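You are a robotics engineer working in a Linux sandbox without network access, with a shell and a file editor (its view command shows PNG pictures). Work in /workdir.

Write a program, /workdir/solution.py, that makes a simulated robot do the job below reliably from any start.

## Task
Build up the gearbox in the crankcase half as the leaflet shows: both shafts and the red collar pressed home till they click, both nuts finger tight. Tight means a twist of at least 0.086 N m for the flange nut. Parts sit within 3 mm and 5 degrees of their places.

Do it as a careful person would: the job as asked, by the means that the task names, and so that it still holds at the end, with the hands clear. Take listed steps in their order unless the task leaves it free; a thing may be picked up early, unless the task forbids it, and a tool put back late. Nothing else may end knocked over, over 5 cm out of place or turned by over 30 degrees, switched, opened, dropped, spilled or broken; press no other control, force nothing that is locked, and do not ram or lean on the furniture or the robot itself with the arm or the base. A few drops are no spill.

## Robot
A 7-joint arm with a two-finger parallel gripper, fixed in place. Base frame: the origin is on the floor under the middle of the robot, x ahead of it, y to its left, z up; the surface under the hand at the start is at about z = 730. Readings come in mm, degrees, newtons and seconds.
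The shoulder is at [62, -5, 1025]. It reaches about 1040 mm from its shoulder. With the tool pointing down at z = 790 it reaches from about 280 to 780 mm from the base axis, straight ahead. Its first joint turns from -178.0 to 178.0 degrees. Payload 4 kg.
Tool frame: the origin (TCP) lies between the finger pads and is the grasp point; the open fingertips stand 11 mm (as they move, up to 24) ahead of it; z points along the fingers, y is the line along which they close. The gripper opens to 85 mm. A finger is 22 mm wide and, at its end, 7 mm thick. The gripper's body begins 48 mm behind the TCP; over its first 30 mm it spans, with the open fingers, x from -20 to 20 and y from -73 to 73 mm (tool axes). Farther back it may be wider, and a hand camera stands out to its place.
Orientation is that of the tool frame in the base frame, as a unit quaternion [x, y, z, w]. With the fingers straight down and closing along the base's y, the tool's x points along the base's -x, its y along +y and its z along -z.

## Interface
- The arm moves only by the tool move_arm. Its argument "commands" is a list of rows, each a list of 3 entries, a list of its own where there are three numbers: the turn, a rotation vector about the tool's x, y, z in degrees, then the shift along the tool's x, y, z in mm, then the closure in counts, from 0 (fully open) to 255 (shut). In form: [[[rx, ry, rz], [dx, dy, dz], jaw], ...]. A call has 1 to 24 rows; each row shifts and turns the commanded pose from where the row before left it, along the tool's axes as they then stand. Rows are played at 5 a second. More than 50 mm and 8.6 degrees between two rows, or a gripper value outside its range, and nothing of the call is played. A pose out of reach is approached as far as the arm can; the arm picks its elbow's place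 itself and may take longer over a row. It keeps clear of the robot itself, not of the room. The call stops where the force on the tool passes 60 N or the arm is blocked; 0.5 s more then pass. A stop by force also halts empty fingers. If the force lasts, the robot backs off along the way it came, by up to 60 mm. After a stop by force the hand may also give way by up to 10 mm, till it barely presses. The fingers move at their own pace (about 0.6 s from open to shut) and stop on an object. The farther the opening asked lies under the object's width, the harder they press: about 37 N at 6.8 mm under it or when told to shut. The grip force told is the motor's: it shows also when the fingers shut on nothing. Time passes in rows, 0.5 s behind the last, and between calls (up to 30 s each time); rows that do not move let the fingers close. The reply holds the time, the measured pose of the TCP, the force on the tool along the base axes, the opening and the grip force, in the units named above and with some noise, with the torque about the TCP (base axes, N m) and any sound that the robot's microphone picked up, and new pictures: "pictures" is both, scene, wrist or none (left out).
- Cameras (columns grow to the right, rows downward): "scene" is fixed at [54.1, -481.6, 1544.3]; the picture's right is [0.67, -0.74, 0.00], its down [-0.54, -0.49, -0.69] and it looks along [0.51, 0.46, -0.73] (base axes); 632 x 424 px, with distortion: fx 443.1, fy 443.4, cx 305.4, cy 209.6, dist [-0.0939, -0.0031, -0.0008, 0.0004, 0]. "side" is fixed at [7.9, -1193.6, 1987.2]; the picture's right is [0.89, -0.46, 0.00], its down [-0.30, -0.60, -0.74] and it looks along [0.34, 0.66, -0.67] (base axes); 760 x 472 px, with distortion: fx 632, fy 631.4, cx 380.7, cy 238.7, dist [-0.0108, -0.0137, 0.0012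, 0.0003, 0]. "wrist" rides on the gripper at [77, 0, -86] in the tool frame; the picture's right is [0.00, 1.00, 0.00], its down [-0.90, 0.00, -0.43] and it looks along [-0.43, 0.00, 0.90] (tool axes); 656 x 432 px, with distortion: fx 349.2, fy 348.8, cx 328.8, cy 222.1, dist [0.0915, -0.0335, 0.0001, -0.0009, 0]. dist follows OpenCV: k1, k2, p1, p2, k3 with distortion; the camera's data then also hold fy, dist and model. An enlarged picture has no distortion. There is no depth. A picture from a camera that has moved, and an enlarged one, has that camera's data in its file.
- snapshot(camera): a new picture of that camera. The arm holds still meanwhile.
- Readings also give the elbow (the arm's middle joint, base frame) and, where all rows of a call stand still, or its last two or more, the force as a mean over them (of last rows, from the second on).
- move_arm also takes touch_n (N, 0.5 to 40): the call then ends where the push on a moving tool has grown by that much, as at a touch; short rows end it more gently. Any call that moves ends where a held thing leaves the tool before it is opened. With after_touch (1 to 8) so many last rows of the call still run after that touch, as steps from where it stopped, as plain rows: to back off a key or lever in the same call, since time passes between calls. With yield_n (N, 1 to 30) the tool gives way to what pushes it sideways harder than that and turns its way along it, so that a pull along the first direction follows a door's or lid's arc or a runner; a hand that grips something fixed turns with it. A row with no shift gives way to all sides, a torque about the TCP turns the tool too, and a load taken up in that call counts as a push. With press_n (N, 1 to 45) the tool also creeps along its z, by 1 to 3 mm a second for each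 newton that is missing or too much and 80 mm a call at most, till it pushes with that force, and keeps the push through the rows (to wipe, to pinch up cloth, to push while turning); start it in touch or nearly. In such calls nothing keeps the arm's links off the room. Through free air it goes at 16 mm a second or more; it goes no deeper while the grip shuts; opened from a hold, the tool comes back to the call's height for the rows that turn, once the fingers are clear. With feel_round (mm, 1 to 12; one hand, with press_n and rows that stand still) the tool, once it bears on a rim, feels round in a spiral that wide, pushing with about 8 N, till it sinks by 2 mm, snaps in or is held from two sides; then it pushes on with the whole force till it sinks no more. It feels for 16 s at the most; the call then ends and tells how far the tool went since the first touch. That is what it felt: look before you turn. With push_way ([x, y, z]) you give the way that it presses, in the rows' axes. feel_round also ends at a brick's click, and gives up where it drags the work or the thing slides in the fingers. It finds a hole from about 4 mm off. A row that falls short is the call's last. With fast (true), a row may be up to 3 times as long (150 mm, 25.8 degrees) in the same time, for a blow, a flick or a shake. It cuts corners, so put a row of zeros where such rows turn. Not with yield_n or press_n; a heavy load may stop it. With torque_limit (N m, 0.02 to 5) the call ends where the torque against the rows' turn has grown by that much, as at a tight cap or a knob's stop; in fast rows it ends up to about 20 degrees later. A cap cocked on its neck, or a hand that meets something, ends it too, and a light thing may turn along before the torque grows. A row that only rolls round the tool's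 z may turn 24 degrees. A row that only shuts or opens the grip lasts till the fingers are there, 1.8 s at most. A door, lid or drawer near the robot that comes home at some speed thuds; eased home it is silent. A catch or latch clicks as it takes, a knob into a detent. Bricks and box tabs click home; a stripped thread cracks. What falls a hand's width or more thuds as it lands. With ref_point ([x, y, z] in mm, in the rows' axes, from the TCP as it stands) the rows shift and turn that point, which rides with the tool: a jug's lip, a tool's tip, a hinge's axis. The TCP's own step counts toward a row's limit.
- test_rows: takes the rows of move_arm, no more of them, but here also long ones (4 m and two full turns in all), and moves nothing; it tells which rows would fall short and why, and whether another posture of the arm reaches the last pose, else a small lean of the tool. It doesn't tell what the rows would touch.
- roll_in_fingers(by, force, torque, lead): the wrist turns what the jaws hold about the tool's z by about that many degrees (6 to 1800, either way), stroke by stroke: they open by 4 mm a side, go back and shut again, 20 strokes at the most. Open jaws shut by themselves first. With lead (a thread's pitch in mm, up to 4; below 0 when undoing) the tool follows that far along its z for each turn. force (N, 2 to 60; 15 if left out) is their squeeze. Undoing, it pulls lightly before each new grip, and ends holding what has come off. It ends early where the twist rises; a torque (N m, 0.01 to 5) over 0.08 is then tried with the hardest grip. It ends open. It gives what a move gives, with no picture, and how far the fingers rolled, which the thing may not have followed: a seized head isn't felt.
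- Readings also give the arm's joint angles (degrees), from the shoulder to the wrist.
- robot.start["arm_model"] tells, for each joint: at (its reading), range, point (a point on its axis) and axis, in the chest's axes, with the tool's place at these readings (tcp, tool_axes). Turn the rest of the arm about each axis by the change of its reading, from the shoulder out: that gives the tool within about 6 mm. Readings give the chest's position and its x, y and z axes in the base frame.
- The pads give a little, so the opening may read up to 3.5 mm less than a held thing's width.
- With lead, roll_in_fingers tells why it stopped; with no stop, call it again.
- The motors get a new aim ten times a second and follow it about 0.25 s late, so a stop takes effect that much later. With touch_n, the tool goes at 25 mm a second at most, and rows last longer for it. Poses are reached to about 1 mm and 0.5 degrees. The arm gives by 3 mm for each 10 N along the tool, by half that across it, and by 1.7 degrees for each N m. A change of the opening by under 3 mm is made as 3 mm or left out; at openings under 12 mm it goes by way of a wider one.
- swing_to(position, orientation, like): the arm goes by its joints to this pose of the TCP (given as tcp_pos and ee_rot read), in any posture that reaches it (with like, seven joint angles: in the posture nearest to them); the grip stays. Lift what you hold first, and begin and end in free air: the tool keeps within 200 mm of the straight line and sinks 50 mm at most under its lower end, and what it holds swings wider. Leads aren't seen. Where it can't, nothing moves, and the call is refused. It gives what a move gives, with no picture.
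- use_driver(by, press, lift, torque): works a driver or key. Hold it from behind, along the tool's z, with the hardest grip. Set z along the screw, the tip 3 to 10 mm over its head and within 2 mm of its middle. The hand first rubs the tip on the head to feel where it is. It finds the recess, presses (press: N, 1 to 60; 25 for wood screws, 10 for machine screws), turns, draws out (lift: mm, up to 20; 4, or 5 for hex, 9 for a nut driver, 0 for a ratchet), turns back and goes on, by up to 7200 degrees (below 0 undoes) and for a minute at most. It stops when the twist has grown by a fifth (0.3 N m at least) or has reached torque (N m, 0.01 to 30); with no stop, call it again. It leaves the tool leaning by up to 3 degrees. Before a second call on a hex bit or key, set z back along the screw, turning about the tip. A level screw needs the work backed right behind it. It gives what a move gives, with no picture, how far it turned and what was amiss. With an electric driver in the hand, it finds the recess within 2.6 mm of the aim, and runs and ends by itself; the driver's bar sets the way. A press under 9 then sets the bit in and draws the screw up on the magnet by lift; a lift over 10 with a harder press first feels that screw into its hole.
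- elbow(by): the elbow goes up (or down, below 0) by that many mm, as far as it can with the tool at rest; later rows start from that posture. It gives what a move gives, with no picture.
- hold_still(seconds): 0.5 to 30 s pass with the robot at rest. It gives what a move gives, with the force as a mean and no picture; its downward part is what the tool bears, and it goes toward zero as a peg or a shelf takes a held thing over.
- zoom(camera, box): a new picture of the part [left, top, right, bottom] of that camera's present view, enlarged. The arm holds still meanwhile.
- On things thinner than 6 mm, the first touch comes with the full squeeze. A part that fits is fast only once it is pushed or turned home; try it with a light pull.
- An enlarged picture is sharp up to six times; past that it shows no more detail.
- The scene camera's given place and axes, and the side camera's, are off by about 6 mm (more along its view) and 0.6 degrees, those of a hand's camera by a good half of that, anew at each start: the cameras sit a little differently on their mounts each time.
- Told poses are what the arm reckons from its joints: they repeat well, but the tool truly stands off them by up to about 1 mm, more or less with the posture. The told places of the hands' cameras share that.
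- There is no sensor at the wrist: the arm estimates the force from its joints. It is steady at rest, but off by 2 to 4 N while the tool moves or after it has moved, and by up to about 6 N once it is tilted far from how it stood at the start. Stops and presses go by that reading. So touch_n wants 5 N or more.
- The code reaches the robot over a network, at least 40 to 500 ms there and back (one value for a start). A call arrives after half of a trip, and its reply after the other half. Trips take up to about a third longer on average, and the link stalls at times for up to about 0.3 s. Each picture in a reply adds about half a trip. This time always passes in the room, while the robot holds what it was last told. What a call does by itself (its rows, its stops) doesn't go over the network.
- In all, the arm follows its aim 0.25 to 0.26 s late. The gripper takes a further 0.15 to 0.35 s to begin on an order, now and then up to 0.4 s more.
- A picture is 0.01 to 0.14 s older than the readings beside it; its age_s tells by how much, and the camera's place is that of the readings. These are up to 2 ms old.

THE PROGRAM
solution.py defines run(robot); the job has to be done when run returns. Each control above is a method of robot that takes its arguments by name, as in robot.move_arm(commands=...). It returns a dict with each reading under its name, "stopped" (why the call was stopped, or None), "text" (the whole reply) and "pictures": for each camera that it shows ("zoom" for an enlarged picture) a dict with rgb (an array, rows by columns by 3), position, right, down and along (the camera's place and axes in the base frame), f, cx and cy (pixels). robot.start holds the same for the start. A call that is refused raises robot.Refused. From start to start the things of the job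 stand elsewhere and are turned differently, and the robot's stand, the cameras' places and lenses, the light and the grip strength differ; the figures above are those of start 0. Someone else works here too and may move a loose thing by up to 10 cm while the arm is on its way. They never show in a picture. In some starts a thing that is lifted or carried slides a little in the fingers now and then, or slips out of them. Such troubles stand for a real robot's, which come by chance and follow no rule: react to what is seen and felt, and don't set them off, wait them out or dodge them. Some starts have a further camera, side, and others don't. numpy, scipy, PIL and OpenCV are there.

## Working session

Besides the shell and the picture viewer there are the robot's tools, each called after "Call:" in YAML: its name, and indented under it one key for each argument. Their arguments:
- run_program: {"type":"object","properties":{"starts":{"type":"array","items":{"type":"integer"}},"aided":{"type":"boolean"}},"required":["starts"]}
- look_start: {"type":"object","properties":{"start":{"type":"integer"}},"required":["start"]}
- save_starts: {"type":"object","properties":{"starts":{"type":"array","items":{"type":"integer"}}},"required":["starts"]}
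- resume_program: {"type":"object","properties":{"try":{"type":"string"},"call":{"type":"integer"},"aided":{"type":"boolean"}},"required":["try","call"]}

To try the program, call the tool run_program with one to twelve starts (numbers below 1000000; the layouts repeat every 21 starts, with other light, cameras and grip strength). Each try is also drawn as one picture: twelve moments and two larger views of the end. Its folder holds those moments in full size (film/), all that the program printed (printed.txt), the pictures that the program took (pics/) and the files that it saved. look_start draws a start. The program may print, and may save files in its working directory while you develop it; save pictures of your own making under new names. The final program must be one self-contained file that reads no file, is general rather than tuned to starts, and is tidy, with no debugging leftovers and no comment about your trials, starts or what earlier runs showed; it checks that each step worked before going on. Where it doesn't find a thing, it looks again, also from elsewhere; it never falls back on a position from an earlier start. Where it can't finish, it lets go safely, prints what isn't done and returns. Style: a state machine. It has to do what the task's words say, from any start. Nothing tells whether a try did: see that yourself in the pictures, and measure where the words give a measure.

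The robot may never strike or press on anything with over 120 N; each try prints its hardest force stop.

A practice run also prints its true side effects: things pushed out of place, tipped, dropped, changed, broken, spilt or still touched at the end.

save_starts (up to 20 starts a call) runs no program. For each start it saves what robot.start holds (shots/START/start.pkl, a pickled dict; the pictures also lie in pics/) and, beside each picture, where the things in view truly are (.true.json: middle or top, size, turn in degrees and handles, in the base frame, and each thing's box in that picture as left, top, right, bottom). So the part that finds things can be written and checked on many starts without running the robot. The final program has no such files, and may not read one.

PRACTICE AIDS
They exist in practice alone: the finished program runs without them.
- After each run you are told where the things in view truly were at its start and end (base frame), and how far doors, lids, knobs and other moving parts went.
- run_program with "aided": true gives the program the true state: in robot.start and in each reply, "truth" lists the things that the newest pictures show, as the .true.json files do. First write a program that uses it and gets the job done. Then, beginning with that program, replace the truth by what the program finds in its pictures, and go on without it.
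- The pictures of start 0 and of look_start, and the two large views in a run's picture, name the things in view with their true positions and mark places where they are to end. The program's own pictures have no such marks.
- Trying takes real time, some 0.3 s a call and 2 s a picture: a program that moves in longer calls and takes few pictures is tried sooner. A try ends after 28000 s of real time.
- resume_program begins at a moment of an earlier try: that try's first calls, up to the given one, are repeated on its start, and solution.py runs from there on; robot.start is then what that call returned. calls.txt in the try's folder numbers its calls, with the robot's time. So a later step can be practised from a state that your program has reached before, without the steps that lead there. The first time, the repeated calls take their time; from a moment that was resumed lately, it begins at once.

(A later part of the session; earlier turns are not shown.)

```bash
cd /workdir && ls && wc -l src/*.py && cat mk.py dev_trace.py dev_log.py && cat src/a_head.py src/b_shapes.py src/c_parts.py
```

```text
core.py
dev_log.py
dev_pack.py
dev_trace.py
dl.py
lib0.py
lib1.py
lib2.py
meas.py
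meas2.py
meas3.py
mk.py
mont.py
my
pics
rect.py
replay.py
rl.py
runs
shots
solution.py
src
src_v0
start0
t1.py
t10.py
t11.py
t12.py
t13.py
t2.py
t3.py
t4.py
t5.py
t6.py
t7.py
t8.py
t9.py
tl.py
tomo.py
x_hand.py
x_survey.py
   77 src/a_head.py
  180 src/b_shapes.py
  119 src/c_parts.py
  204 src/d_vision.py
  283 src/e_arm.py
   97 src/f_bench.py
   92 src/g_plan.py
   91 src/h_find.py
  398 src/i_job.py
 1541 total
import glob,sys
def text(): return ''.join(open(f).read() for f in sorted(glob.glob('/workdir/src/[a-y]_*.py')))
if __name__=='__main__':
    t=text(); open('/workdir/core.py','w').write(t)
    if len(sys.argv)>1:
        open('/workdir/solution.py','w').write(t+''.join('\n\n'+open(f).read() for f in sys.argv[1:] if f!='-'))
import time
NOTES = []
def note(*a):
    try: n = len(REC.log) - 1; REC.notes.append((n, *a))
    except NameError: NOTES.append(a)
def shape_name(shape):
    for s in leaflet():
        if s.part.shape is shape: return s.part.name
    return 'block' if shape is BLOCK else 'case'
_fit = fit
def fit(shape, pose, views, spread, blurs=(0.5, 0.15)):
    m = _fit(shape, pose, views, spread, blurs)
    if len(blurs) > 1: note('fit', shape_name(shape), float(m.edges), float(m.colours), pose, m.pose)
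    return m
_level_of = level_of
def level_of(step, case, view):
    l = _level_of(step, case, view); note('level', step.part.name, None if l is None else l - step.seat); return l
def _wrap(name):
    f = getattr(Job, name)
    def g(self):
        note('state', name, self.part.name if self.steps else '', time.time()); return f(self)
    setattr(Job, name, g)
for _s in State:
    if _s is not State.DONE: _wrap(_s.name.lower())
import pickle, time, traceback
class Recorder:
    def __init__(self, robot):
        self.robot, self.Refused, self.start, self.log, self.notes = robot, robot.Refused, robot.start, [], []
        self.log.append(('start', {}, self.slim(robot.start)))
    def slim(self, r):
        r = dict(r)
        if r.get('pictures'):
            r['pictures'] = {k: {a: b for a, b in p.items() if a != 'rgb'} for k, p in r['pictures'].items()}
        return r
    def __getattr__(self, name):
        def call(**kw):
            try:
                r = getattr(self.robot, name)(**kw)
            except self.Refused as e:
                self.log.append((name, kw, {'refused': str(e)})); raise
            self.log.append((name, kw, self.slim(r)))
            return r
        return call
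    def save(self):
        pickle.dump(dict(log=self.log, notes=self.notes), open('log.pkl', 'wb'))
_run = run
def run(robot):
    global REC
    REC = Recorder(robot)
    try:
        _run(REC)
    except Exception:
        print('EXC', ' | '.join(l.strip() for l in traceback.format_exc().splitlines()[-7:] if '^' not in l)[:500])
    finally:
        REC.save()
"""Builds up the gearbox in the crankcase half, as a state machine guided by the hand camera.

Lengths are in mm, angles in degrees, forces in N. A pose is a 4 x 4 matrix. A part's frame has
its origin in the middle of its underside and its z along its bore.
"""
from collections import Counter
from dataclasses import dataclass, field, replace
from enum import Enum, auto
from functools import cached_property, lru_cache
from itertools import product

import cv2
import numpy as np
from scipy import ndimage
from scipy.optimize import least_squares
from scipy.spatial.transform import Rotation

TABLE = 730.0
UP = np.array([0.0, 0.0, 1.0])


# ---------------------------------------------------------------- geometry

def turn(x=0.0, y=0.0, z=0.0):
    """The rotation matrix of a rotation vector."""
    return Rotation.from_rotvec([x, y, z], degrees=True).as_matrix()


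def turn_between(a, b):
    """The shortest rotation that takes direction a to direction b."""
    return Rotation.align_vectors([b], [a])[0].as_matrix()


def pose_of(place=(0, 0, 0), axes=np.eye(3)):
    pose = np.eye(4)
    pose[:3, :3], pose[:3, 3] = axes, place
    return pose


def shifted(pose, by):
    return pose_of(pose[:3, 3] + by, pose[:3, :3])


def carry(pose, points):
    """Takes points from the frame of a pose, or of each of several, to the outer frame."""
    return points @ np.swapaxes(pose[..., :3, :3], -1, -2) + pose[..., None, :3, 3]


def unit(vectors):
    return vectors / (np.linalg.norm(vectors, axis=-1, keepdims=True) + 1e-12)


def angle_between(a, b):
    return np.degrees(np.arccos(np.clip(unit(a) @ unit(b), -1, 1)))


def heading(vector):
    return np.degrees(np.arctan2(vector[1], vector[0]))


def wrapped(angle, period=360):
    return (angle + period / 2) % period - period / 2


def at_height(points, z):
    return np.column_stack([points, np.full(len(points), z)])


def square_grid(half, step):
    line = np.arange(-(half // step), half // step + 1) * step
    return np.stack(np.meshgrid(line, line), -1).reshape(-1, 2)


def ramp(value, zero, one):
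    """Goes linearly from 0 to 1 as the value goes from the one limit to the other."""
    return np.clip((value - zero) / (one - zero), 0, 1)


# ---------------------------------------------------------------- shapes

@dataclass
class Circle:
    radius: float
    chamfer: float = 0.0
    centre: tuple = (0.0, 0.0)

    def distance(self, xy):
        return np.hypot(xy[..., 0] - self.centre[0], xy[..., 1] - self.centre[1]) - self.radius

    def trace(self, step):
        """Points along the contour and their outward normals."""
        angles = np.linspace(0, 2 * np.pi, max(int(6.3 * self.radius / step), 12), endpoint=False)
        normals = np.column_stack([np.cos(angles), np.sin(angles)])
        return self.centre + self.radius * normals, normals


@dataclass
class Polygon:
    """A convex contour with both mirror symmetries, given by its corners in the first quadrant."""
    quarter: list
    chamfer: float = 0.0
    centre: tuple = (0.0, 0.0)

    def __post_init__(self):
        quarter = np.array(self.quarter, float)
        half = np.vstack([quarter, quarter[::-1] * [-1, 1]])
        corners = np.vstack([half, -half]) + self.centre
        sides = np.roll(corners, -1, axis=0) - corners
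        real = np.linalg.norm(sides, axis=1) > 0
        self.corners, self.sides = corners[real], sides[real]
        self.normals = unit(self.sides[:, ::-1] * [1, -1])

    def distance(self, xy):
        return (xy @ self.normals.T - np.sum(self.corners * self.normals, axis=1)).max(axis=-1)

    def trace(self, step):
        counts = np.maximum(np.linalg.norm(self.sides, axis=1) // step, 2).astype(int)
        points = [corner + np.outer((np.arange(count) + 0.5) / count, side)
                  for corner, side, count in zip(self.corners, self.sides, counts)]
        return np.vstack(points), np.repeat(self.normals, counts, axis=0)


@dataclass
class Solid:
    """An upright prism of one colour, with holes through it."""
    colour: str
    bottom: float
    top: float
    outline: object
    holes: list = field(default_factory=list)

    def moved(self, x, z):
        outline, *holes = (replace(contour, centre=(contour.centre[0] + x, contour.centre[1]))
                           for contour, _ in self.contours())
        return Solid(self.colour, self.bottom + z, self.top + z, outline, holes)

    def contours(self):
        return [(self.outline, 1)] + [(hole, -1) for hole in self.holes]

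    def depth(self, points):
        """How far points lie inside the solid; below zero for those outside."""
        from_end = np.minimum(points[..., 2] - self.bottom, self.top - points[..., 2])
        depth = from_end
        for contour, sign in self.contours():
            from_wall = -sign * contour.distance(points[..., :2])
            depth = np.minimum(depth, np.minimum(from_wall, from_wall + from_end - contour.chamfer))
        return depth

    def edges(self, step):
        """Rows of a point on an edge and the edge's direction there."""
        rows = []
        for contour, sign in self.contours():
            points, normals = contour.trace(step)
            along = at_height(normals[:, ::-1] * [-1, 1], 0)
            cut = contour.chamfer
            for z, inward in ((self.top, -1), (self.bottom, 1)):
                rows.append(np.hstack([at_height(points, z + inward * cut), along]))
                if cut:
                    rows.append(np.hstack([at_height(points - sign * cut * normals, z), along]))
        return np.vstack(rows)

    def surface(self, step):
        """Rows of a point on the solid's ends or outer wall and the normal there."""
        rim, normals = self.outline.trace(step)
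        grid = rim.mean(axis=0) + square_grid(np.ptp(rim, axis=0).max() / 2, step)
        grid = grid[self.depth(at_height(grid, (self.bottom + self.top) / 2)) > 0.5]
        rows = [np.hstack([at_height(grid, z), np.tile(sign * UP, (len(grid), 1))])
                for z, sign in ((self.top, 1), (self.bottom, -1))]
        rows += [np.hstack([at_height(rim, z), at_height(normals, 0)])
                 for z in np.arange(self.bottom + 1, self.top - 0.5, 2 * step)]
        return np.vstack(rows)


class Shape:
    """The model of a thing: solids whose edges and colours show, and teeth that only take up room."""

    def __init__(self, *solids, teeth=(), step=1.0):
        self.solids, self.teeth, self.step = solids, teeth, step
        self.height = max(solid.top for solid in solids)
        self.centre = UP * self.height / 2
        self.body = np.vstack([solid.surface(step)[:, :3] for solid in (*solids, *teeth)])
        self.radius = np.linalg.norm(self.body[:, :2], axis=1).max()

    def joined(self, other, x, z):
        """This shape with another one set in it."""
        return Shape(*self.solids, *(solid.moved(x, z) for solid in other.solids),
                     teeth=(*self.teeth, *(solid.moved(x, z) for solid in other.teeth)), step=self.step)

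    def depth(self, points):
        return np.max([solid.depth(points) for solid in self.solids], axis=0)

    @cached_property
    def edges(self):
        rows = np.unique(np.vstack([solid.edges(self.step) for solid in self.solids]).round(3), axis=0)
        return rows[self.depth(rows[:, :3]) < 0.05]

    @cached_property
    def surfaces(self):
        rows = {}
        for solid in self.solids:
            rows.setdefault(solid.colour, []).append(solid.surface(self.step))
        return {colour: np.vstack(parts) for colour, parts in rows.items()}

    def flanks(self, eye):
        """The straight outlines that round walls show to an eye, as rows like the edges."""
        rows = [np.empty((0, 6))]
        for solid in self.solids:
            wall = solid.outline
            if isinstance(wall, Circle) and solid.top - solid.bottom > 7:
                towards = eye[:2] - wall.centre
                if np.linalg.norm(towards) > 2 * wall.radius:
                    spread = np.degrees(np.arccos(wall.radius / np.linalg.norm(towards)))
                    levels = np.arange(solid.bottom + 1, solid.top - 1, self.step)
                    for side in (-spread, spread):
                        xy = wall.centre + wall.radius * turn(z=heading(towards) + side)[:2, 0]
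                        rows.append([[*xy, level, *UP] for level in levels])
        return np.vstack(rows)

    def in_sight(self, points, eye):
        """Which points the thing itself does not hide from an eye given in its frame."""
        reach = np.geomspace(0.5, 2 * max(self.height, self.radius), 14)
        probes = points[:, None] + unit(eye - points)[:, None] * reach[:, None]
        return self.depth(probes).max(axis=1) < 0.04

    def surround(self, eye, count):
        """Points that an eye sees 3 mm outside the thing's outline."""
        body = thinned(self.body, 3000)
        depth_axes = turn_between(UP, eye - self.centre)
        seen = (body - eye) @ depth_axes
        flat = seen[:, :2] / -seen[:, 2:]
        points = []
        for direction in Circle(count).trace(6.3)[1]:
            points.append(body[np.argmax(flat @ direction)] + 3 * depth_axes[:, :2] @ direction)
        return np.array(points)


def thinned(rows, most):
    return rows[np.random.default_rng(0).permutation(len(rows))[:most]]


class Aspect:
    """What an eye, given in a shape's frame, sees of the shape."""

    def __init__(self, shape, eye, most, in_frame=None):
        def visible(rows, most):
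            rows = thinned(rows[in_frame(rows[:, :3])] if in_frame else rows, 4 * most)
            return rows[shape.in_sight(rows[:, :3], eye)][:most]

        self.edges = visible(np.vstack([shape.edges, shape.flanks(eye)]), most)
        self.surround = shape.surround(eye, 16)
        self.patches = {}
        for colour, rows in shape.surfaces.items():
            facing = np.sum(unit(eye - rows[:, :3]) * rows[:, 3:], axis=1) > 0.6
            points = visible(rows[facing], max(most // 6, 16))[:, :3]
            if len(points) > 4:
                self.patches[colour] = points



# ---------------------------------------------------------------- the gearbox

BRIGHT, DARK, STUDS = -21, 21, (-83, 83)    # where the shafts and the studs stand along the case
BORES = {"grey": 6.35, "dark": 7.85}        # of what goes on the shaft of that steel


@dataclass(eq=False)
class Part:
    name: str
    shape: Shape
    width: float                # between the pads
    hold: tuple                 # the stretch of its side, from the underside up, that the pads may take
    bore: float = 0.0           # the diameter of the hole in its middle
    reversible: bool = True     # it fits either way up


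def ring(name, colour, bore, radius, height, hold_from=0):
    shape = Shape(Solid(colour, 0, height, Circle(radius, 1), [Circle(bore, 1)]))
    return Part(name, shape, 2 * radius, (hold_from, height), 2 * bore)


def gear(colour, steel, hub, band, root, tip):
    solids = [Solid(steel, 0, 12, Circle(hub, 1), [Circle(BORES[steel], 1)]),
              Solid(colour, 0.9, 11.1, Circle(band), [Circle(hub)])]
    if root > band + 1:
        solids.append(Solid(steel, 1, 11, Circle(root), [Circle(band)]))
    shape = Shape(*solids, teeth=[Solid(steel, 1, 11, Circle(tip), [Circle(root)])], step=1.3)
    name = f"{colour} ringed {'dark' if steel == 'dark' else 'bright'} gear"
    return Part(name, shape, 2 * tip, (1, 11), 2 * BORES[steel])


def shaft(name, steel, radius, shoulder, length):
    shape = Shape(Solid(steel, 0, length, Circle(radius, 1.2)),
                  Solid(steel, 10, 16, Circle(shoulder, 0.5), [Circle(radius)]))
    return Part(name, shape, 2 * radius, (length - 30, length), reversible=False)


def bearing(x, bottom, top, *radii):
    bore, inner, outer, rim = (Circle(radius, 0, (x, 0)) for radius in radii)
    return [Solid("grey", bottom, top, inner, [bore]), Solid("red", bottom, top, outer, [inner]),
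            Solid("grey", bottom, top, rim, [outer])]


def crankcase():
    hollow = Polygon([(101.6, 35.8), (65.8, 60)])
    solids = [Solid("grey", 0, 30.2, Polygon([(107.6, 39.6), (68, 65.9)]), [hollow]), Solid("grey", 0, 8, hollow),
              *bearing(BRIGHT, 8, 25.9, 6.2, 9.3, 13.6, 20.4), *bearing(DARK, 8, 25.9, 7.6, 10.4, 14, 20.4)]
    for corner in Polygon([(101.5, 37), (65.6, 60.8)]).corners:
        solids.append(Solid("grey", 0, 30.2, Circle(6.6, 0, corner)))
    for x in STUDS:
        solids += [Solid("grey", 8, 36, Circle(10.8, 0, (x, 0))), Solid("grey", 36, 114, Circle(4, 1, (x, 0)))]
    return Shape(*solids, step=1.8)


def bridge():
    holes = [Circle(radius, 0, (x, 0)) for radius, x in zip((4.6, 4.6, 13.6, 17.6), (*STUDS, BRIGHT, DARK))]
    shape = Shape(Solid("grey", 0, 10, Polygon([(97, 12.8), (45, 23)]), holes),
                  *bearing(BRIGHT, 0, 10, 6.35, 8.6, 12, 13.6), *bearing(DARK, 0, 10, 7.85, 10.9, 15.3, 17.6), step=1.5)
    return Part("bearing bridge", shape, 46, (0, 10))


def sprocket():
    shape = Shape(Solid("brass", 0, 10, Circle(13.9, 1), [Circle(7.85, 1)]),
                  Solid("brass", 1.5, 8.5, Circle(22.1), [Circle(13.9)]),
                  teeth=[Solid("brass", 1.5, 8.5, Circle(29), [Circle(22.1)])], step=1.3)
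    return Part("front sprocket", shape, 57, (1.5, 8.5), 15.7)


def flange_nut():
    shape = Shape(Solid("bronze", 0, 2.7, Circle(8.5, 0.8), [Circle(4.3)]),
                  Solid("bronze", 2.7, 12, Polygon([(7.5, 0), (3.75, 6.5)]), [Circle(4.3)]), step=0.7)
    return Part("flange nut", shape, 14, (4, 12), 8.6, reversible=False)


CASE = crankcase()
BLOCK = Shape(Solid("wood", 0, 22, Polygon([(60, 25)])), step=1.5)
SOCKETS = [pose_of([x, 0, 12]) for x in (-32, 32)]      # where the shafts stand in the block
DARK_SHAFT, BRIGHT_SHAFT = SHAFTS = shaft("dark shaft", "dark", 7.5, 11.5, 114), shaft("bright shaft", "grey", 6, 10, 88)
GEARS = [(gear("red", "grey", 8.85, 11.3, 11.5, 15.5), gear("red", "dark", 15.85, 20.35, 25.45, 29.5)),
         (gear("yellow", "grey", 11.85, 14.35, 14.5, 18.5), gear("yellow", "dark", 15.85, 20.35, 22.45, 26.5)),
         (gear("green", "grey", 14.35, 17.25, 17.5, 21.5), gear("green", "dark", 15.85, 19.3, 19.5, 23.5)),
         (gear("blue", "grey", 14.35, 18.85, 21.45, 25.5), gear("blue", "dark", 12.8, 15.3, 15.5, 19.5))]
SMALL_SPACER = ring("small spacer", "bronze", 6.35, 9.5, 10)
LARGE_SPACER = ring("large spacer", "bronze", 7.85, 13, 10)
TUBE = ring("distance tube", "grey", 4.5, 10.5, 55, hold_from=28)
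SEAL = ring("oil seal", "dark", 7.85, 15, 8)
COLLAR = ring("red collar", "red", 7.85, 12.5, 10)
BRIDGE, SPROCKET, NUT = bridge(), sprocket(), flange_nut()
LOOKALIKES = [(SMALL_SPACER, LARGE_SPACER, NUT), (COLLAR, GEARS[0][0]), *GEARS]


@dataclass(eq=False)
class Step:
    """A part and its place in the case. Heights are those of its underside over the table."""
    part: Part
    x: float
    mouth: float        # where it meets its shaft, stud or bore
    seat: float         # where it ends
    travel: float = 0   # the last of the way, for which it has to be pressed or screwed

    def pose(self, height, spin=0.0):
        return pose_of([self.x, 0, height], turn(z=spin))


def leaflet():
    tops = {BRIGHT: 104, DARK: 130, STUDS[0]: 114, STUDS[1]: 114}

    def onto(x, part, seat, travel=0.0):
        return Step(part, x, tops[x], seat, travel)

    return [Step(DARK_SHAFT, DARK, 25.9, 16, 1.2), Step(BRIGHT_SHAFT, BRIGHT, 25.9, 16, 1.2),
            *(onto(x, part, 32 + 12 * level) for level, pair in enumerate(GEARS) for x, part in zip((BRIGHT, DARK), pair)),
            *(onto(x, TUBE, 36) for x in STUDS), onto(BRIGHT, SMALL_SPACER, 80), onto(DARK, LARGE_SPACER, 80),
            Step(BRIDGE, 0, tops[DARK], 91),
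            onto(DARK, SEAL, 101), *(onto(x, NUT, 101, 7.3) for x in STUDS),
            onto(DARK, SPROCKET, 109),
            onto(DARK, COLLAR, 119, 1.3)]
```

```bash
cd /workdir && cat src/d_vision.py src/e_arm.py
```

```text
# ---------------------------------------------------------------- pictures

# Each colour is a line, with a width, in the plane of log(red / green) and log(blue / green),
# both taken against the table's colour so that the light's cast drops out.
COLOURS = {
    "table": ((0.0, 0.0), (-0.01, 0.0), 0.06),
    "grey": ((0.15, 0.12), (0.21, -0.02), 0.06),
    "dark": ((0.14, 0.16), (0.2, 0.05), 0.09),
    "red": ((0.6, -0.02), (1.15, 0.0), 0.18),
    "yellow": ((0.23, -0.35), (0.3, -0.95), 0.08),
    "bronze": ((0.34, -0.3), (0.55, -1.0), 0.09),
    "brass": ((0.22, -0.16), (0.25, -0.25), 0.06),
    "green": ((-0.12, -0.15), (-0.3, -0.36), 0.08),
    "blue": ((0.02, 0.33), (-0.17, 0.52), 0.1),
    "wood": ((0.33, -0.15), (0.42, -0.27), 0.08),
}


def shades(rgb):
    """Log(red / green), log(blue / green) and log(green) of colours."""
    red, green, blue = np.moveaxis(np.log(rgb.astype(np.float32) + 6), -1, 0)
    return np.stack([red - green, blue - green, green], axis=-1)


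def sample(image, u, v):
    return cv2.remap(image, np.atleast_2d(u), np.atleast_2d(v), cv2.INTER_LINEAR)


class View:
    """An undistorted picture with its camera."""

    def __init__(self, rgb, lens, pose, table_shade):
        self.rgb, self.lens, self.pose, self.table_shade = rgb, lens, pose, table_shade
        self.eye = pose[:3, 3]
        self.matrix = lens @ np.linalg.inv(pose)[:3]
        self.hidden = np.zeros(rgb.shape[:2], np.uint8)
        self._maps = {}

    def project(self, points, pose=np.eye(4)):
        """Pixel columns and rows of points given in a pose's frame, or in each of several."""
        matrix = (self.matrix @ pose).astype(np.float32)
        u, v, depth = np.moveaxis(matrix[..., :3] @ points.T.astype(np.float32) + matrix[..., 3:], -2, 0)
        return u / np.maximum(depth, 1), v / np.maximum(depth, 1)

    def shows(self, points, pose=np.eye(4)):
        u, v = self.project(points, pose)
        inside = (u > 1) & (v > 1) & (u < self.rgb.shape[1] - 2) & (v < self.rgb.shape[0] - 2)
        inside[inside] = self.hidden[v[inside].astype(int), u[inside].astype(int)] == 0
        return inside

    def hide(self, points, pose):
        """Leaves out what a convex thing covers in the picture."""
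        hull = cv2.convexHull(np.column_stack(self.project(points, pose)).astype(np.int32))
        cv2.fillConvexPoly(self.hidden, hull, 1)
        cv2.polylines(self.hidden, [hull], True, 1, int(3 * self.pixels_per_mm(pose[:3, 3])) + 2)

    def pixels_per_mm(self, place):
        return self.lens[0, 0] / np.linalg.norm(place - self.eye)

    def match(self, colour):
        """How well each pixel has the colour, from 0 to 1."""
        if colour not in self._maps:
            shade = shades(cv2.GaussianBlur(self.rgb, (0, 0), 0.6)) - self.table_shade
            start, end, width = (np.array(value, np.float32) for value in COLOURS[colour])
            offset, line = shade[..., :2] - start, end - start
            along = np.clip(offset @ line / (line @ line), 0, 1)
            match = ramp(np.linalg.norm(offset - along[..., None] * line, axis=-1), 2 * width, width)
            if colour == "dark":
                match *= ramp(shade[..., 2], 0.1, -0.2)
            elif colour in ("grey", "table"):
                match *= ramp(shade[..., 2], -1.0, -0.7) if colour == "table" else ramp(shade[..., 2], -0.6, -0.3)
            self._maps[colour] = match.astype(np.float32)
        return self._maps[colour]

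    def gradients(self, blur):
        """The structure tensor of the colours, evened out so that faint edges count too."""
        blur = round(max(float(blur), 0.7), 1)
        if blur not in self._maps:
            smooth = cv2.GaussianBlur(np.sqrt(self.rgb.astype(np.float32)), (0, 0), blur)
            gx, gy = (cv2.Sobel(smooth, -1, *order) * (blur / 8) for order in ((1, 0), (0, 1)))
            tensor = np.dstack([np.sum(a * b, axis=2) for a, b in ((gx, gx), (gx, gy), (gy, gy))])
            level = cv2.GaussianBlur(tensor[..., 0] + tensor[..., 2], (0, 0), 4 * blur)
            self._maps[blur] = tensor / (level + 0.01)[..., None]
        return self._maps[blur]

    def aspect(self, shape, pose, most=400):
        eye = np.linalg.solve(pose, [*self.eye, 1])[:3]
        return Aspect(shape, eye, most, lambda points: self.shows(points, pose))

    def edge_score(self, aspect, poses, blur):
        """The mean strength of the picture's edges along the aspect's, at each pose."""
        if len(aspect.edges) < 20:
            return np.zeros(len(poses))
        u, v = self.project(aspect.edges[:, :3], poses)
        du, dv = np.subtract(self.project(aspect.edges[:, :3] + aspect.edges[:, 3:], poses), (u, v))
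        tensor = sample(self.gradients(blur), u, v)
        across = tensor[..., 0] * dv * dv - 2 * tensor[..., 1] * du * dv + tensor[..., 2] * du * du
        return np.sqrt(np.maximum(across, 0) / (du * du + dv * dv + 1e-9)).mean(axis=1)

    def share(self, colour, points, poses):
        return sample(self.match(colour), *self.project(points, poses)).mean(axis=1)

    def colour_score(self, aspect, poses):
        """How well the picture has all the aspect's colours in their places, at each pose."""
        shares = [self.share(colour, points, poses) for colour, points in aspect.patches.items()]
        return np.prod(shares, axis=0) ** (1 / len(shares)) if shares else np.zeros(len(poses))


@dataclass
class Match:
    """A pose of a shape, and how well the pictures' edges and colours bear it out."""
    pose: np.ndarray
    edges: float
    colours: float

    @property
    def score(self):
        return self.edges + self.colours


def varied(pose, centre, changes):
    """The pose shifted along its own axes, and turned about a point of the thing, by each row of changes."""
    steps = np.tile(np.eye(4), (len(changes), 1, 1))
    steps[:, :3, :3] = Rotation.from_rotvec(changes[:, 3:], degrees=True).as_matrix()
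    steps[:, :3, 3] = centre + changes[:, :3] - steps[:, :3, :3] @ centre
    return pose @ steps


def maximise(score, spread, rounds=14, count=120):
    """A cross-entropy search round zero. Gives the best change found."""
    random = np.random.default_rng(0)
    free = np.flatnonzero(spread)
    best, root = np.zeros(len(free)), np.diag(np.array(spread, float)[free])
    changes = np.zeros((count, len(spread)))
    for _ in range(rounds):
        tries = best + random.standard_normal((count, len(free))) @ root.T
        tries[0] = best
        changes[:, free] = tries
        elite = tries[np.argsort(-score(changes))[:count // 8]]
        steps = elite - best
        root = np.linalg.cholesky(0.8 * steps.T @ steps / len(steps) + 0.2 * root @ root.T)
        best = elite.mean(axis=0)
    changes[0, free] = best
    return changes[0]


def fit(shape, pose, views, spread, blurs=(0.5, 0.15)):
    """Refines a pose, from coarse to fine.

    The spread tells how far it may be off along and about its own x, y and z.
    """
    spread = np.array(spread, float)
    for blur in blurs:
        seen = [(view, view.aspect(shape, pose), blur * view.pixels_per_mm(pose[:3, 3])) for view in views]

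        def scores(changes):
            poses = varied(pose, shape.centre, changes)
            return np.mean([(view.edge_score(aspect, poses, pixels), view.colour_score(aspect, poses))
                            for view, aspect, pixels in seen], axis=0)

        change = maximise(lambda changes: [1, 0.5] @ scores(changes), spread)[None]
        edges, colours = scores(change)[:, 0]
        pose, spread = varied(pose, shape.centre, change)[0], spread / 3
    return Match(pose, edges, colours)


def search(shape, rests, places, views, count, on_table=True):
    """Tries a shape at all places in each of its resting poses, seen as from above.

    Gives the best few poses that lie apart.
    """
    found = []
    pixels = [view.pixels_per_mm(view.eye * [1, 1, 0] + TABLE * UP) for view in views]
    aspects = {}
    for rest in rests:
        up = tuple(rest[2, :3].round(3))
        if up not in aspects:
            aspects[up] = Aspect(shape, shape.centre + 400 * rest[2, :3], 48)
        aspect = aspects[up]
        poses = np.tile(rest, (len(places), 1, 1))
        poses[:, :3, 3] += places - (rest[:3, :3] @ shape.centre) * [1, 1, 0]
        totals, weights = np.zeros((2, len(places)))
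        for view, scale in zip(views, pixels):
            shares = view.shows(aspect.surround[::2], poses).mean(axis=1)
            weights += shares ** 6 * (shares > 0.6)
            for chunk in np.array_split(np.flatnonzero(shares > 0.6), len(places) // 10000 + 1):
                if not len(chunk):
                    continue
                score = view.colour_score(aspect, poses[chunk])
                if on_table:
                    score = score * (0.3 + 0.7 * view.share("table", aspect.surround, poses[chunk]))
                good = chunk[score > 0.15]
                if len(good):
                    totals[good] += shares[good] ** 5 * score[score > 0.15] * (0.5 + view.edge_score(aspect, poses[good], scale))
        totals /= np.maximum(weights, 1e-6)
        found += [(totals[index], poses[index]) for index in np.argsort(-totals)[:100 * count] if totals[index] > 0]
    best, apart = [], np.clip(shape.radius, 10, 25)
    for _, pose in sorted(found, key=lambda entry: -entry[0]):
        if all(np.linalg.norm(carry(pose, shape.centre) - carry(other, shape.centre)) > apart for other in best):
            best.append(pose)
            if len(best) == count:
                break
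    return best

# ---------------------------------------------------------------- the arm

SHOULDER = np.array([60.0, 0.0, 1025.0])
UPPER_ARM, FOREARM, WRIST_TO_TCP = 420.8, 314.3, 309.5
REACH = 723.0                   # from the shoulder to the wrist, a little short of full stretch
SAFE_HEIGHT = TABLE + 145       # above all that stands in the work area
PALM = 48.0                     # behind the TCP
PAD = 11.0                      # half a finger's width
WIDE_OPEN = 85.0
OVERVIEW = (125, 0, 530, 270)   # the middle of what open fingers leave free of the hand camera's picture
HALVES = (0, 0, 405, 270), (251, 0, 656, 270)
SIGHT_ANGLE = 11.5              # between the tool's z and the middle of the overview


class Slipped(Exception):
    """The held part has left the fingers."""


class Blocked(Exception):
    """The arm did not get where it was sent."""


def fingertip(width):
    """How far the fingertips stand ahead of the TCP at an opening."""
    return float(np.interp(width, [18.5, 35, 60, 85], [24.2, 22.8, 18.9, 10.8]))


def hand_axes(bearing, pitch=0.0):
    """Fingers down, the camera's side towards the bearing, the fingers swung to that side by the pitch."""
    return turn(z=bearing) @ turn(y=-pitch) @ np.diag([1.0, -1.0, -1.0])


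def loft(near, far, step):
    """Points on the near end and the sides of a block between two rectangles (x, x, y, y, z)."""
    near, far = np.array(near, float), np.array(far, float)
    sizes = near[1] - near[0], near[3] - near[2], near[4] - far[4]
    a, b, c = np.meshgrid(*(np.linspace(0, 1, int(size // step) + 2) for size in sizes))
    outer = (a % 1 == 0) | (b % 1 == 0) | (c == 0)
    x0, x1, y0, y1, z = (near + c[outer, None] * (far - near)).T
    return np.column_stack([x0 + a[outer] * (x1 - x0), y0 + b[outer] * (y1 - y0), z])


def finger_points(width):
    """Points on the finger on the tool's +y side and on its links."""
    tip, half = fingertip(width), width / 2
    return np.vstack([loft((-PAD, PAD, half, half + 7.5, tip), (-PAD, PAD, half, half + 7.5, tip - 7), 8),
                      loft((-PAD, PAD, half, half + 14, tip - 7), (-PAD, PAD, half, half + 14, tip - 38), 9),
                      loft((-14, 14, half, half + 30, tip - 42), (-20, 20, 10, 72, -80), 11)])


@lru_cache
def hand_points(width):
    """Points on the fingers, the gripper's body, the wrist and the camera, in the tool frame."""
    finger = finger_points(width)
    return np.vstack([finger, finger * [1, -1, 1],
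                      loft((-20, 20, -20, 20, -PALM), (-20, 20, -42, 42, -84), 9),
                      loft((-56, 40, -20, 20, -83), (-56, 40, -40, 40, -125), 14),
                      loft((-42, 80, -42, 42, -131), (-44, 60, -44, 44, -200), 20),
                      loft((64, 99, -16, 16, -81), (40, 99, -16, 16, -115), 12)])


def azimuth(place):
    return heading(place - SHOULDER)


def strain(poses):
    """How near the arm comes to the end of its reach or of a wrist joint at each pose; over 1 is beyond."""
    arm = poses[:, :3, 3] - WRIST_TO_TCP * poses[:, :3, 2] - SHOULDER
    span = np.linalg.norm(arm, axis=1)
    at_wrist = np.arccos(np.clip((FOREARM ** 2 + span ** 2 - UPPER_ARM ** 2) / (2 * FOREARM * span), -1, 1))
    dip = at_wrist - np.arcsin(arm[:, 2] / span)
    forearm = Rotation.from_euler("ZY", np.column_stack([np.arctan2(arm[:, 1], arm[:, 0]), dip + np.pi / 2]))
    hand = forearm.inv() * Rotation.from_matrix(poses[:, :3, :3] @ turn(z=180))
    twist, bend, roll = hand.as_euler("ZYZ", degrees=True).T
    return np.max([1 + (span - REACH) / 100, abs(twist) / 100, abs(bend - 66) / 46, abs(roll) / 150], axis=0)


def within_reach(pose):
    """The pose, leaned outward about the TCP as far as the arm needs to reach it."""
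    place = pose[:3, 3]
    across = turn(z=azimuth(place))[:, 1]
    for lean in range(60):
        axes = turn(*(-lean * across)) @ pose[:3, :3]
        if np.linalg.norm(place - WRIST_TO_TCP * axes[:, 2] - SHOULDER) <= REACH + 2:
            break
    return pose_of(place, axes)


def round_the_base(pose):
    """A pose as azimuth, distance, height, bearing and lean, in which a swing round the base is smooth."""
    place = pose[:3, 3]
    axes = turn(z=-azimuth(place)) @ pose[:3, :3]
    lean = turn_between(-UP, axes[:, 2])
    return np.array([azimuth(place), np.linalg.norm((place - SHOULDER)[:2]), place[2],
                     heading(lean.T @ axes[:, 0]), *Rotation.from_matrix(lean).as_rotvec(degrees=True)[:2]])


def from_round_the_base(values):
    angle, distance, z, bearing, *lean = values
    place = SHOULDER * [1, 1, 0] + turn(z=angle) @ [distance, 0, z]
    return pose_of(place, turn(z=angle) @ turn(*lean) @ hand_axes(bearing))


def step_between(start, end):
    """The turn, about the start's axes, and the shift, along the base's, from one pose to another."""
    return Rotation.from_matrix(start[:3, :3].T @ end[:3, :3]).as_rotvec(degrees=True), end[:3, 3] - start[:3, 3]


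def told_camera(picture):
    axes = np.column_stack([picture["right"], picture["down"], picture["along"]])
    return pose_of(picture["position"], Rotation.from_matrix(axes).as_matrix())


class Arm:
    """Moves the hand and takes its pictures."""

    def __init__(self, robot):
        self.robot = robot
        self.jaw = 0
        self.load = None                # points on the held part, in the tool frame
        self.held_width = 0.0
        self.clicked = False
        self.table_shade = None
        self.read(robot.start)
        self.wide = robot.start["pictures"]["wrist"]
        self.mount = np.linalg.inv(self.pose) @ told_camera(self.wide)
        self.mount_error = np.eye(4)    # from the told camera to the true one
        self.frame_shift = np.zeros(3)  # from the camera's told places to the frame of the TCP's readings

    def read(self, reply):
        self.pose = pose_of(reply["tcp_pos"], Rotation.from_quat(reply["ee_rot"]).as_matrix())
        self.width = reply["gripper_width"]
        self.clicked |= "snap" in str(reply.get("heard"))
        if self.load is not None and (self.width < self.held_width - 5 or "left the tool" in str(reply["stopped"])):
            self.load = None
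            raise Slipped
        return reply

    def play(self, poses, rest=0, **options):
        """Moves through the poses, then stands for some rows. Tells why it was stopped, if it was."""
        rows, at = [], self.pose
        for pose in poses:
            turned, shift = step_between(at, pose)
            count = int(max(np.linalg.norm(shift) / 49, np.linalg.norm(turned) / 8.5)) + 1
            for index in range(count):
                axes = at[:3, :3] @ turn(*(turned * index / count))
                rows.append([(turned / count).tolist(), (axes.T @ shift / count).tolist(), self.jaw])
            at = pose
        rows += [[[0, 0, 0], [0, 0, 0], self.jaw]] * rest
        for first in range(0, len(rows), 24):
            reply = self.read(self.robot.move_arm(commands=rows[first:first + 24], **options))
            if reply["stopped"] or "out of reach" in reply["text"]:
                return reply["stopped"] or "out of reach"
        return None

    def line(self, goal, step, **options):
        """Moves straight to a pose in rows of a given length."""
        turned, shift = step_between(self.pose, goal)
        count = int(np.linalg.norm(shift) / step) + 1
        return self.play([within_reach(pose_of(self.pose[:3, 3] + shift * part, self.pose[:3, :3] @ turn(*(turned * part))))
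                          for part in np.arange(1, count + 1) / count], **options)

    def off(self, goal):
        """How far the hand is from a pose, a degree counting as two millimetres."""
        turned, shift = step_between(self.pose, goal)
        return max(np.linalg.norm(shift), 2 * np.linalg.norm(turned))

    def settle(self, goal, tolerance):
        """Corrects the hand's pose in free air."""
        for _ in range(5):
            if self.off(goal) < tolerance:
                break
            self.play([goal], rest=1)

    def approach(self, goal, gap, tolerance):
        """Comes down, ready to stop at a touch, and settles a gap above a pose."""
        near = within_reach(shifted(goal, UP * gap))
        for _ in range(2):
            self.line(near, 10, touch_n=9)
            if self.off(near) < 4:
                return self.settle(near, tolerance)
        raise Blocked

    def push(self, force, rows=4, **options):
        """Pushes straight down."""
        return self.play([], rest=rows, press_n=force, push_way=(-UP @ self.pose[:3, :3]).tolist(), **options)

    def above(self, pose):
        """The pose raised till the hand and its load clear everything."""
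        points = hand_points(round(self.width))
        if self.load is not None:
            points = np.vstack([points, self.load])
        return shifted(pose, UP * max(SAFE_HEIGHT - carry(pose, points)[:, 2].min(), 0))

    def rise(self):
        top = self.above(self.pose)
        height = top[2, 3] - self.pose[2, 3]
        if height > 3:
            lifts = [lift for lift in (3, 8, 16, 30, 55, 90, 125) if lift < height] + [height]
            self.play([within_reach(shifted(self.pose, UP * lift)) for lift in lifts])
            if top[2, 3] - self.pose[2, 3] > 10:
                raise Blocked

    def unwind(self):
        """Swings the arm into its plain posture: elbow up, wrist in the middle of its range."""
        self.rise()
        angle = np.clip(azimuth(self.pose[:3, 3]), -20, 20)
        goal = from_round_the_base([angle, 400, 1040, 0, 0, 0])
        self.read(self.robot.swing_to(position=goal[:3, 3].tolist(), like=[angle, 15, 0, 92, 0, 73, 0],
                                      orientation=Rotation.from_matrix(goal[:3, :3]).as_quat().tolist()))

    def travel(self, goal):
        """Goes up, then round the base to a pose, or to the safe height over it."""
        self.rise()
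        goal = within_reach(self.above(goal))
        for _ in range(2):
            start, end = round_the_base(self.pose), round_the_base(goal)
            change = end - start
            way = np.linalg.norm([np.radians(change[0]) * max(start[1], end[1]), *change[1:3]])
            count = int(max(way / 40, np.linalg.norm([change[0] + change[3], *change[4:]]) / 8)) + 1
            self.play([within_reach(self.above(from_round_the_base(start + change * part)))
                       for part in np.arange(1, count + 1) / count], rest=2)
            if self.off(goal) < 5:
                return
        raise Blocked

    def open(self, width):
        self.load = None
        jaw = int(round(np.interp(width, [0, 17.9, 34.7, 52.1, 68.9, WIDE_OPEN], [255, 200, 150, 100, 50, 0])))
        if jaw != self.jaw:
            self.jaw = jaw
            self.play([], rest=1)

    def shut(self):
        self.open(0)

    def picture(self, box):
        return self.robot.zoom(camera="wrist", box=[int(round(edge)) for edge in box])["pictures"]["zoom"]

    def close_up(self, place, radius):
        """An enlarged picture of a ball round a place."""
        x, y, z, _ = np.linalg.solve(self.pose @ self.mount @ self.mount_error, [*place, 1])
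        rows, columns = self.wide["rgb"].shape[:2]
        half = np.clip(self.wide["f"] * radius * np.linalg.norm([x, y, z]) / z ** 2, 36, rows / 2)
        u = np.clip(self.wide["cx"] + self.wide["f"] * x / z, 1.5 * half, columns - 1.5 * half)
        v = np.clip(self.wide["cy"] + self.wide["f"] * y / z, half, rows - half)
        return self.picture([u - 1.5 * half, v - half, u + 1.5 * half, v + half])

    def view(self, picture):
        lens = np.array([[picture["f"], 0, picture["cx"]], [0, picture["f"], picture["cy"]], [0, 0, 1]])
        pose = shifted(told_camera(picture), self.frame_shift) @ self.mount_error
        return View(picture["rgb"], lens, pose, self.table_shade)

    def past_the_fingers(self, picture):
        """A view of a picture just taken, without what the fingers and their load cover."""
        view = self.view(picture)
        for side in (1, -1):
            finger = finger_points(self.width) * [1, side, 1]
            view.hide(finger[finger[:, 2] > -PALM], self.pose)
        if self.load is not None:
            view.hide(self.load, self.pose)
        return view

    def look(self, place, distance, bearing=0.0, pitch=0.0):
        """Brings the camera to a distance from a place. The bearing counts from the place's azimuth."""
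        for lean in range(0, 60, 2):
            axes = turn(z=azimuth(place)) @ turn(y=-lean) @ hand_axes(bearing, pitch)
            sight = axes @ turn(y=-SIGHT_ANGLE)[:, 2]
            pose = self.above(pose_of(place - distance * sight - axes @ self.mount[:3, 3], axes))
            if strain(pose[None])[0] < 1:
                break
        self.travel(pose)

    def align_frames(self, poses, pictures):
        """Finds the steady offset between the readings of the TCP and of the camera from pictures taken at rest."""
        poses, told = np.array(poses), np.array([picture["position"] for picture in pictures])

        def misfit(x):
            return [*(carry(poses, x[None, :3])[:, 0] - told - [*x[3:], 0]).ravel(), *(0.01 * x[3:])]

        x = least_squares(misfit, [*self.mount[:3, 3], 0, 0]).x
        self.mount[:3, 3], self.frame_shift = x[:3], np.array([*x[3:], 0])
```

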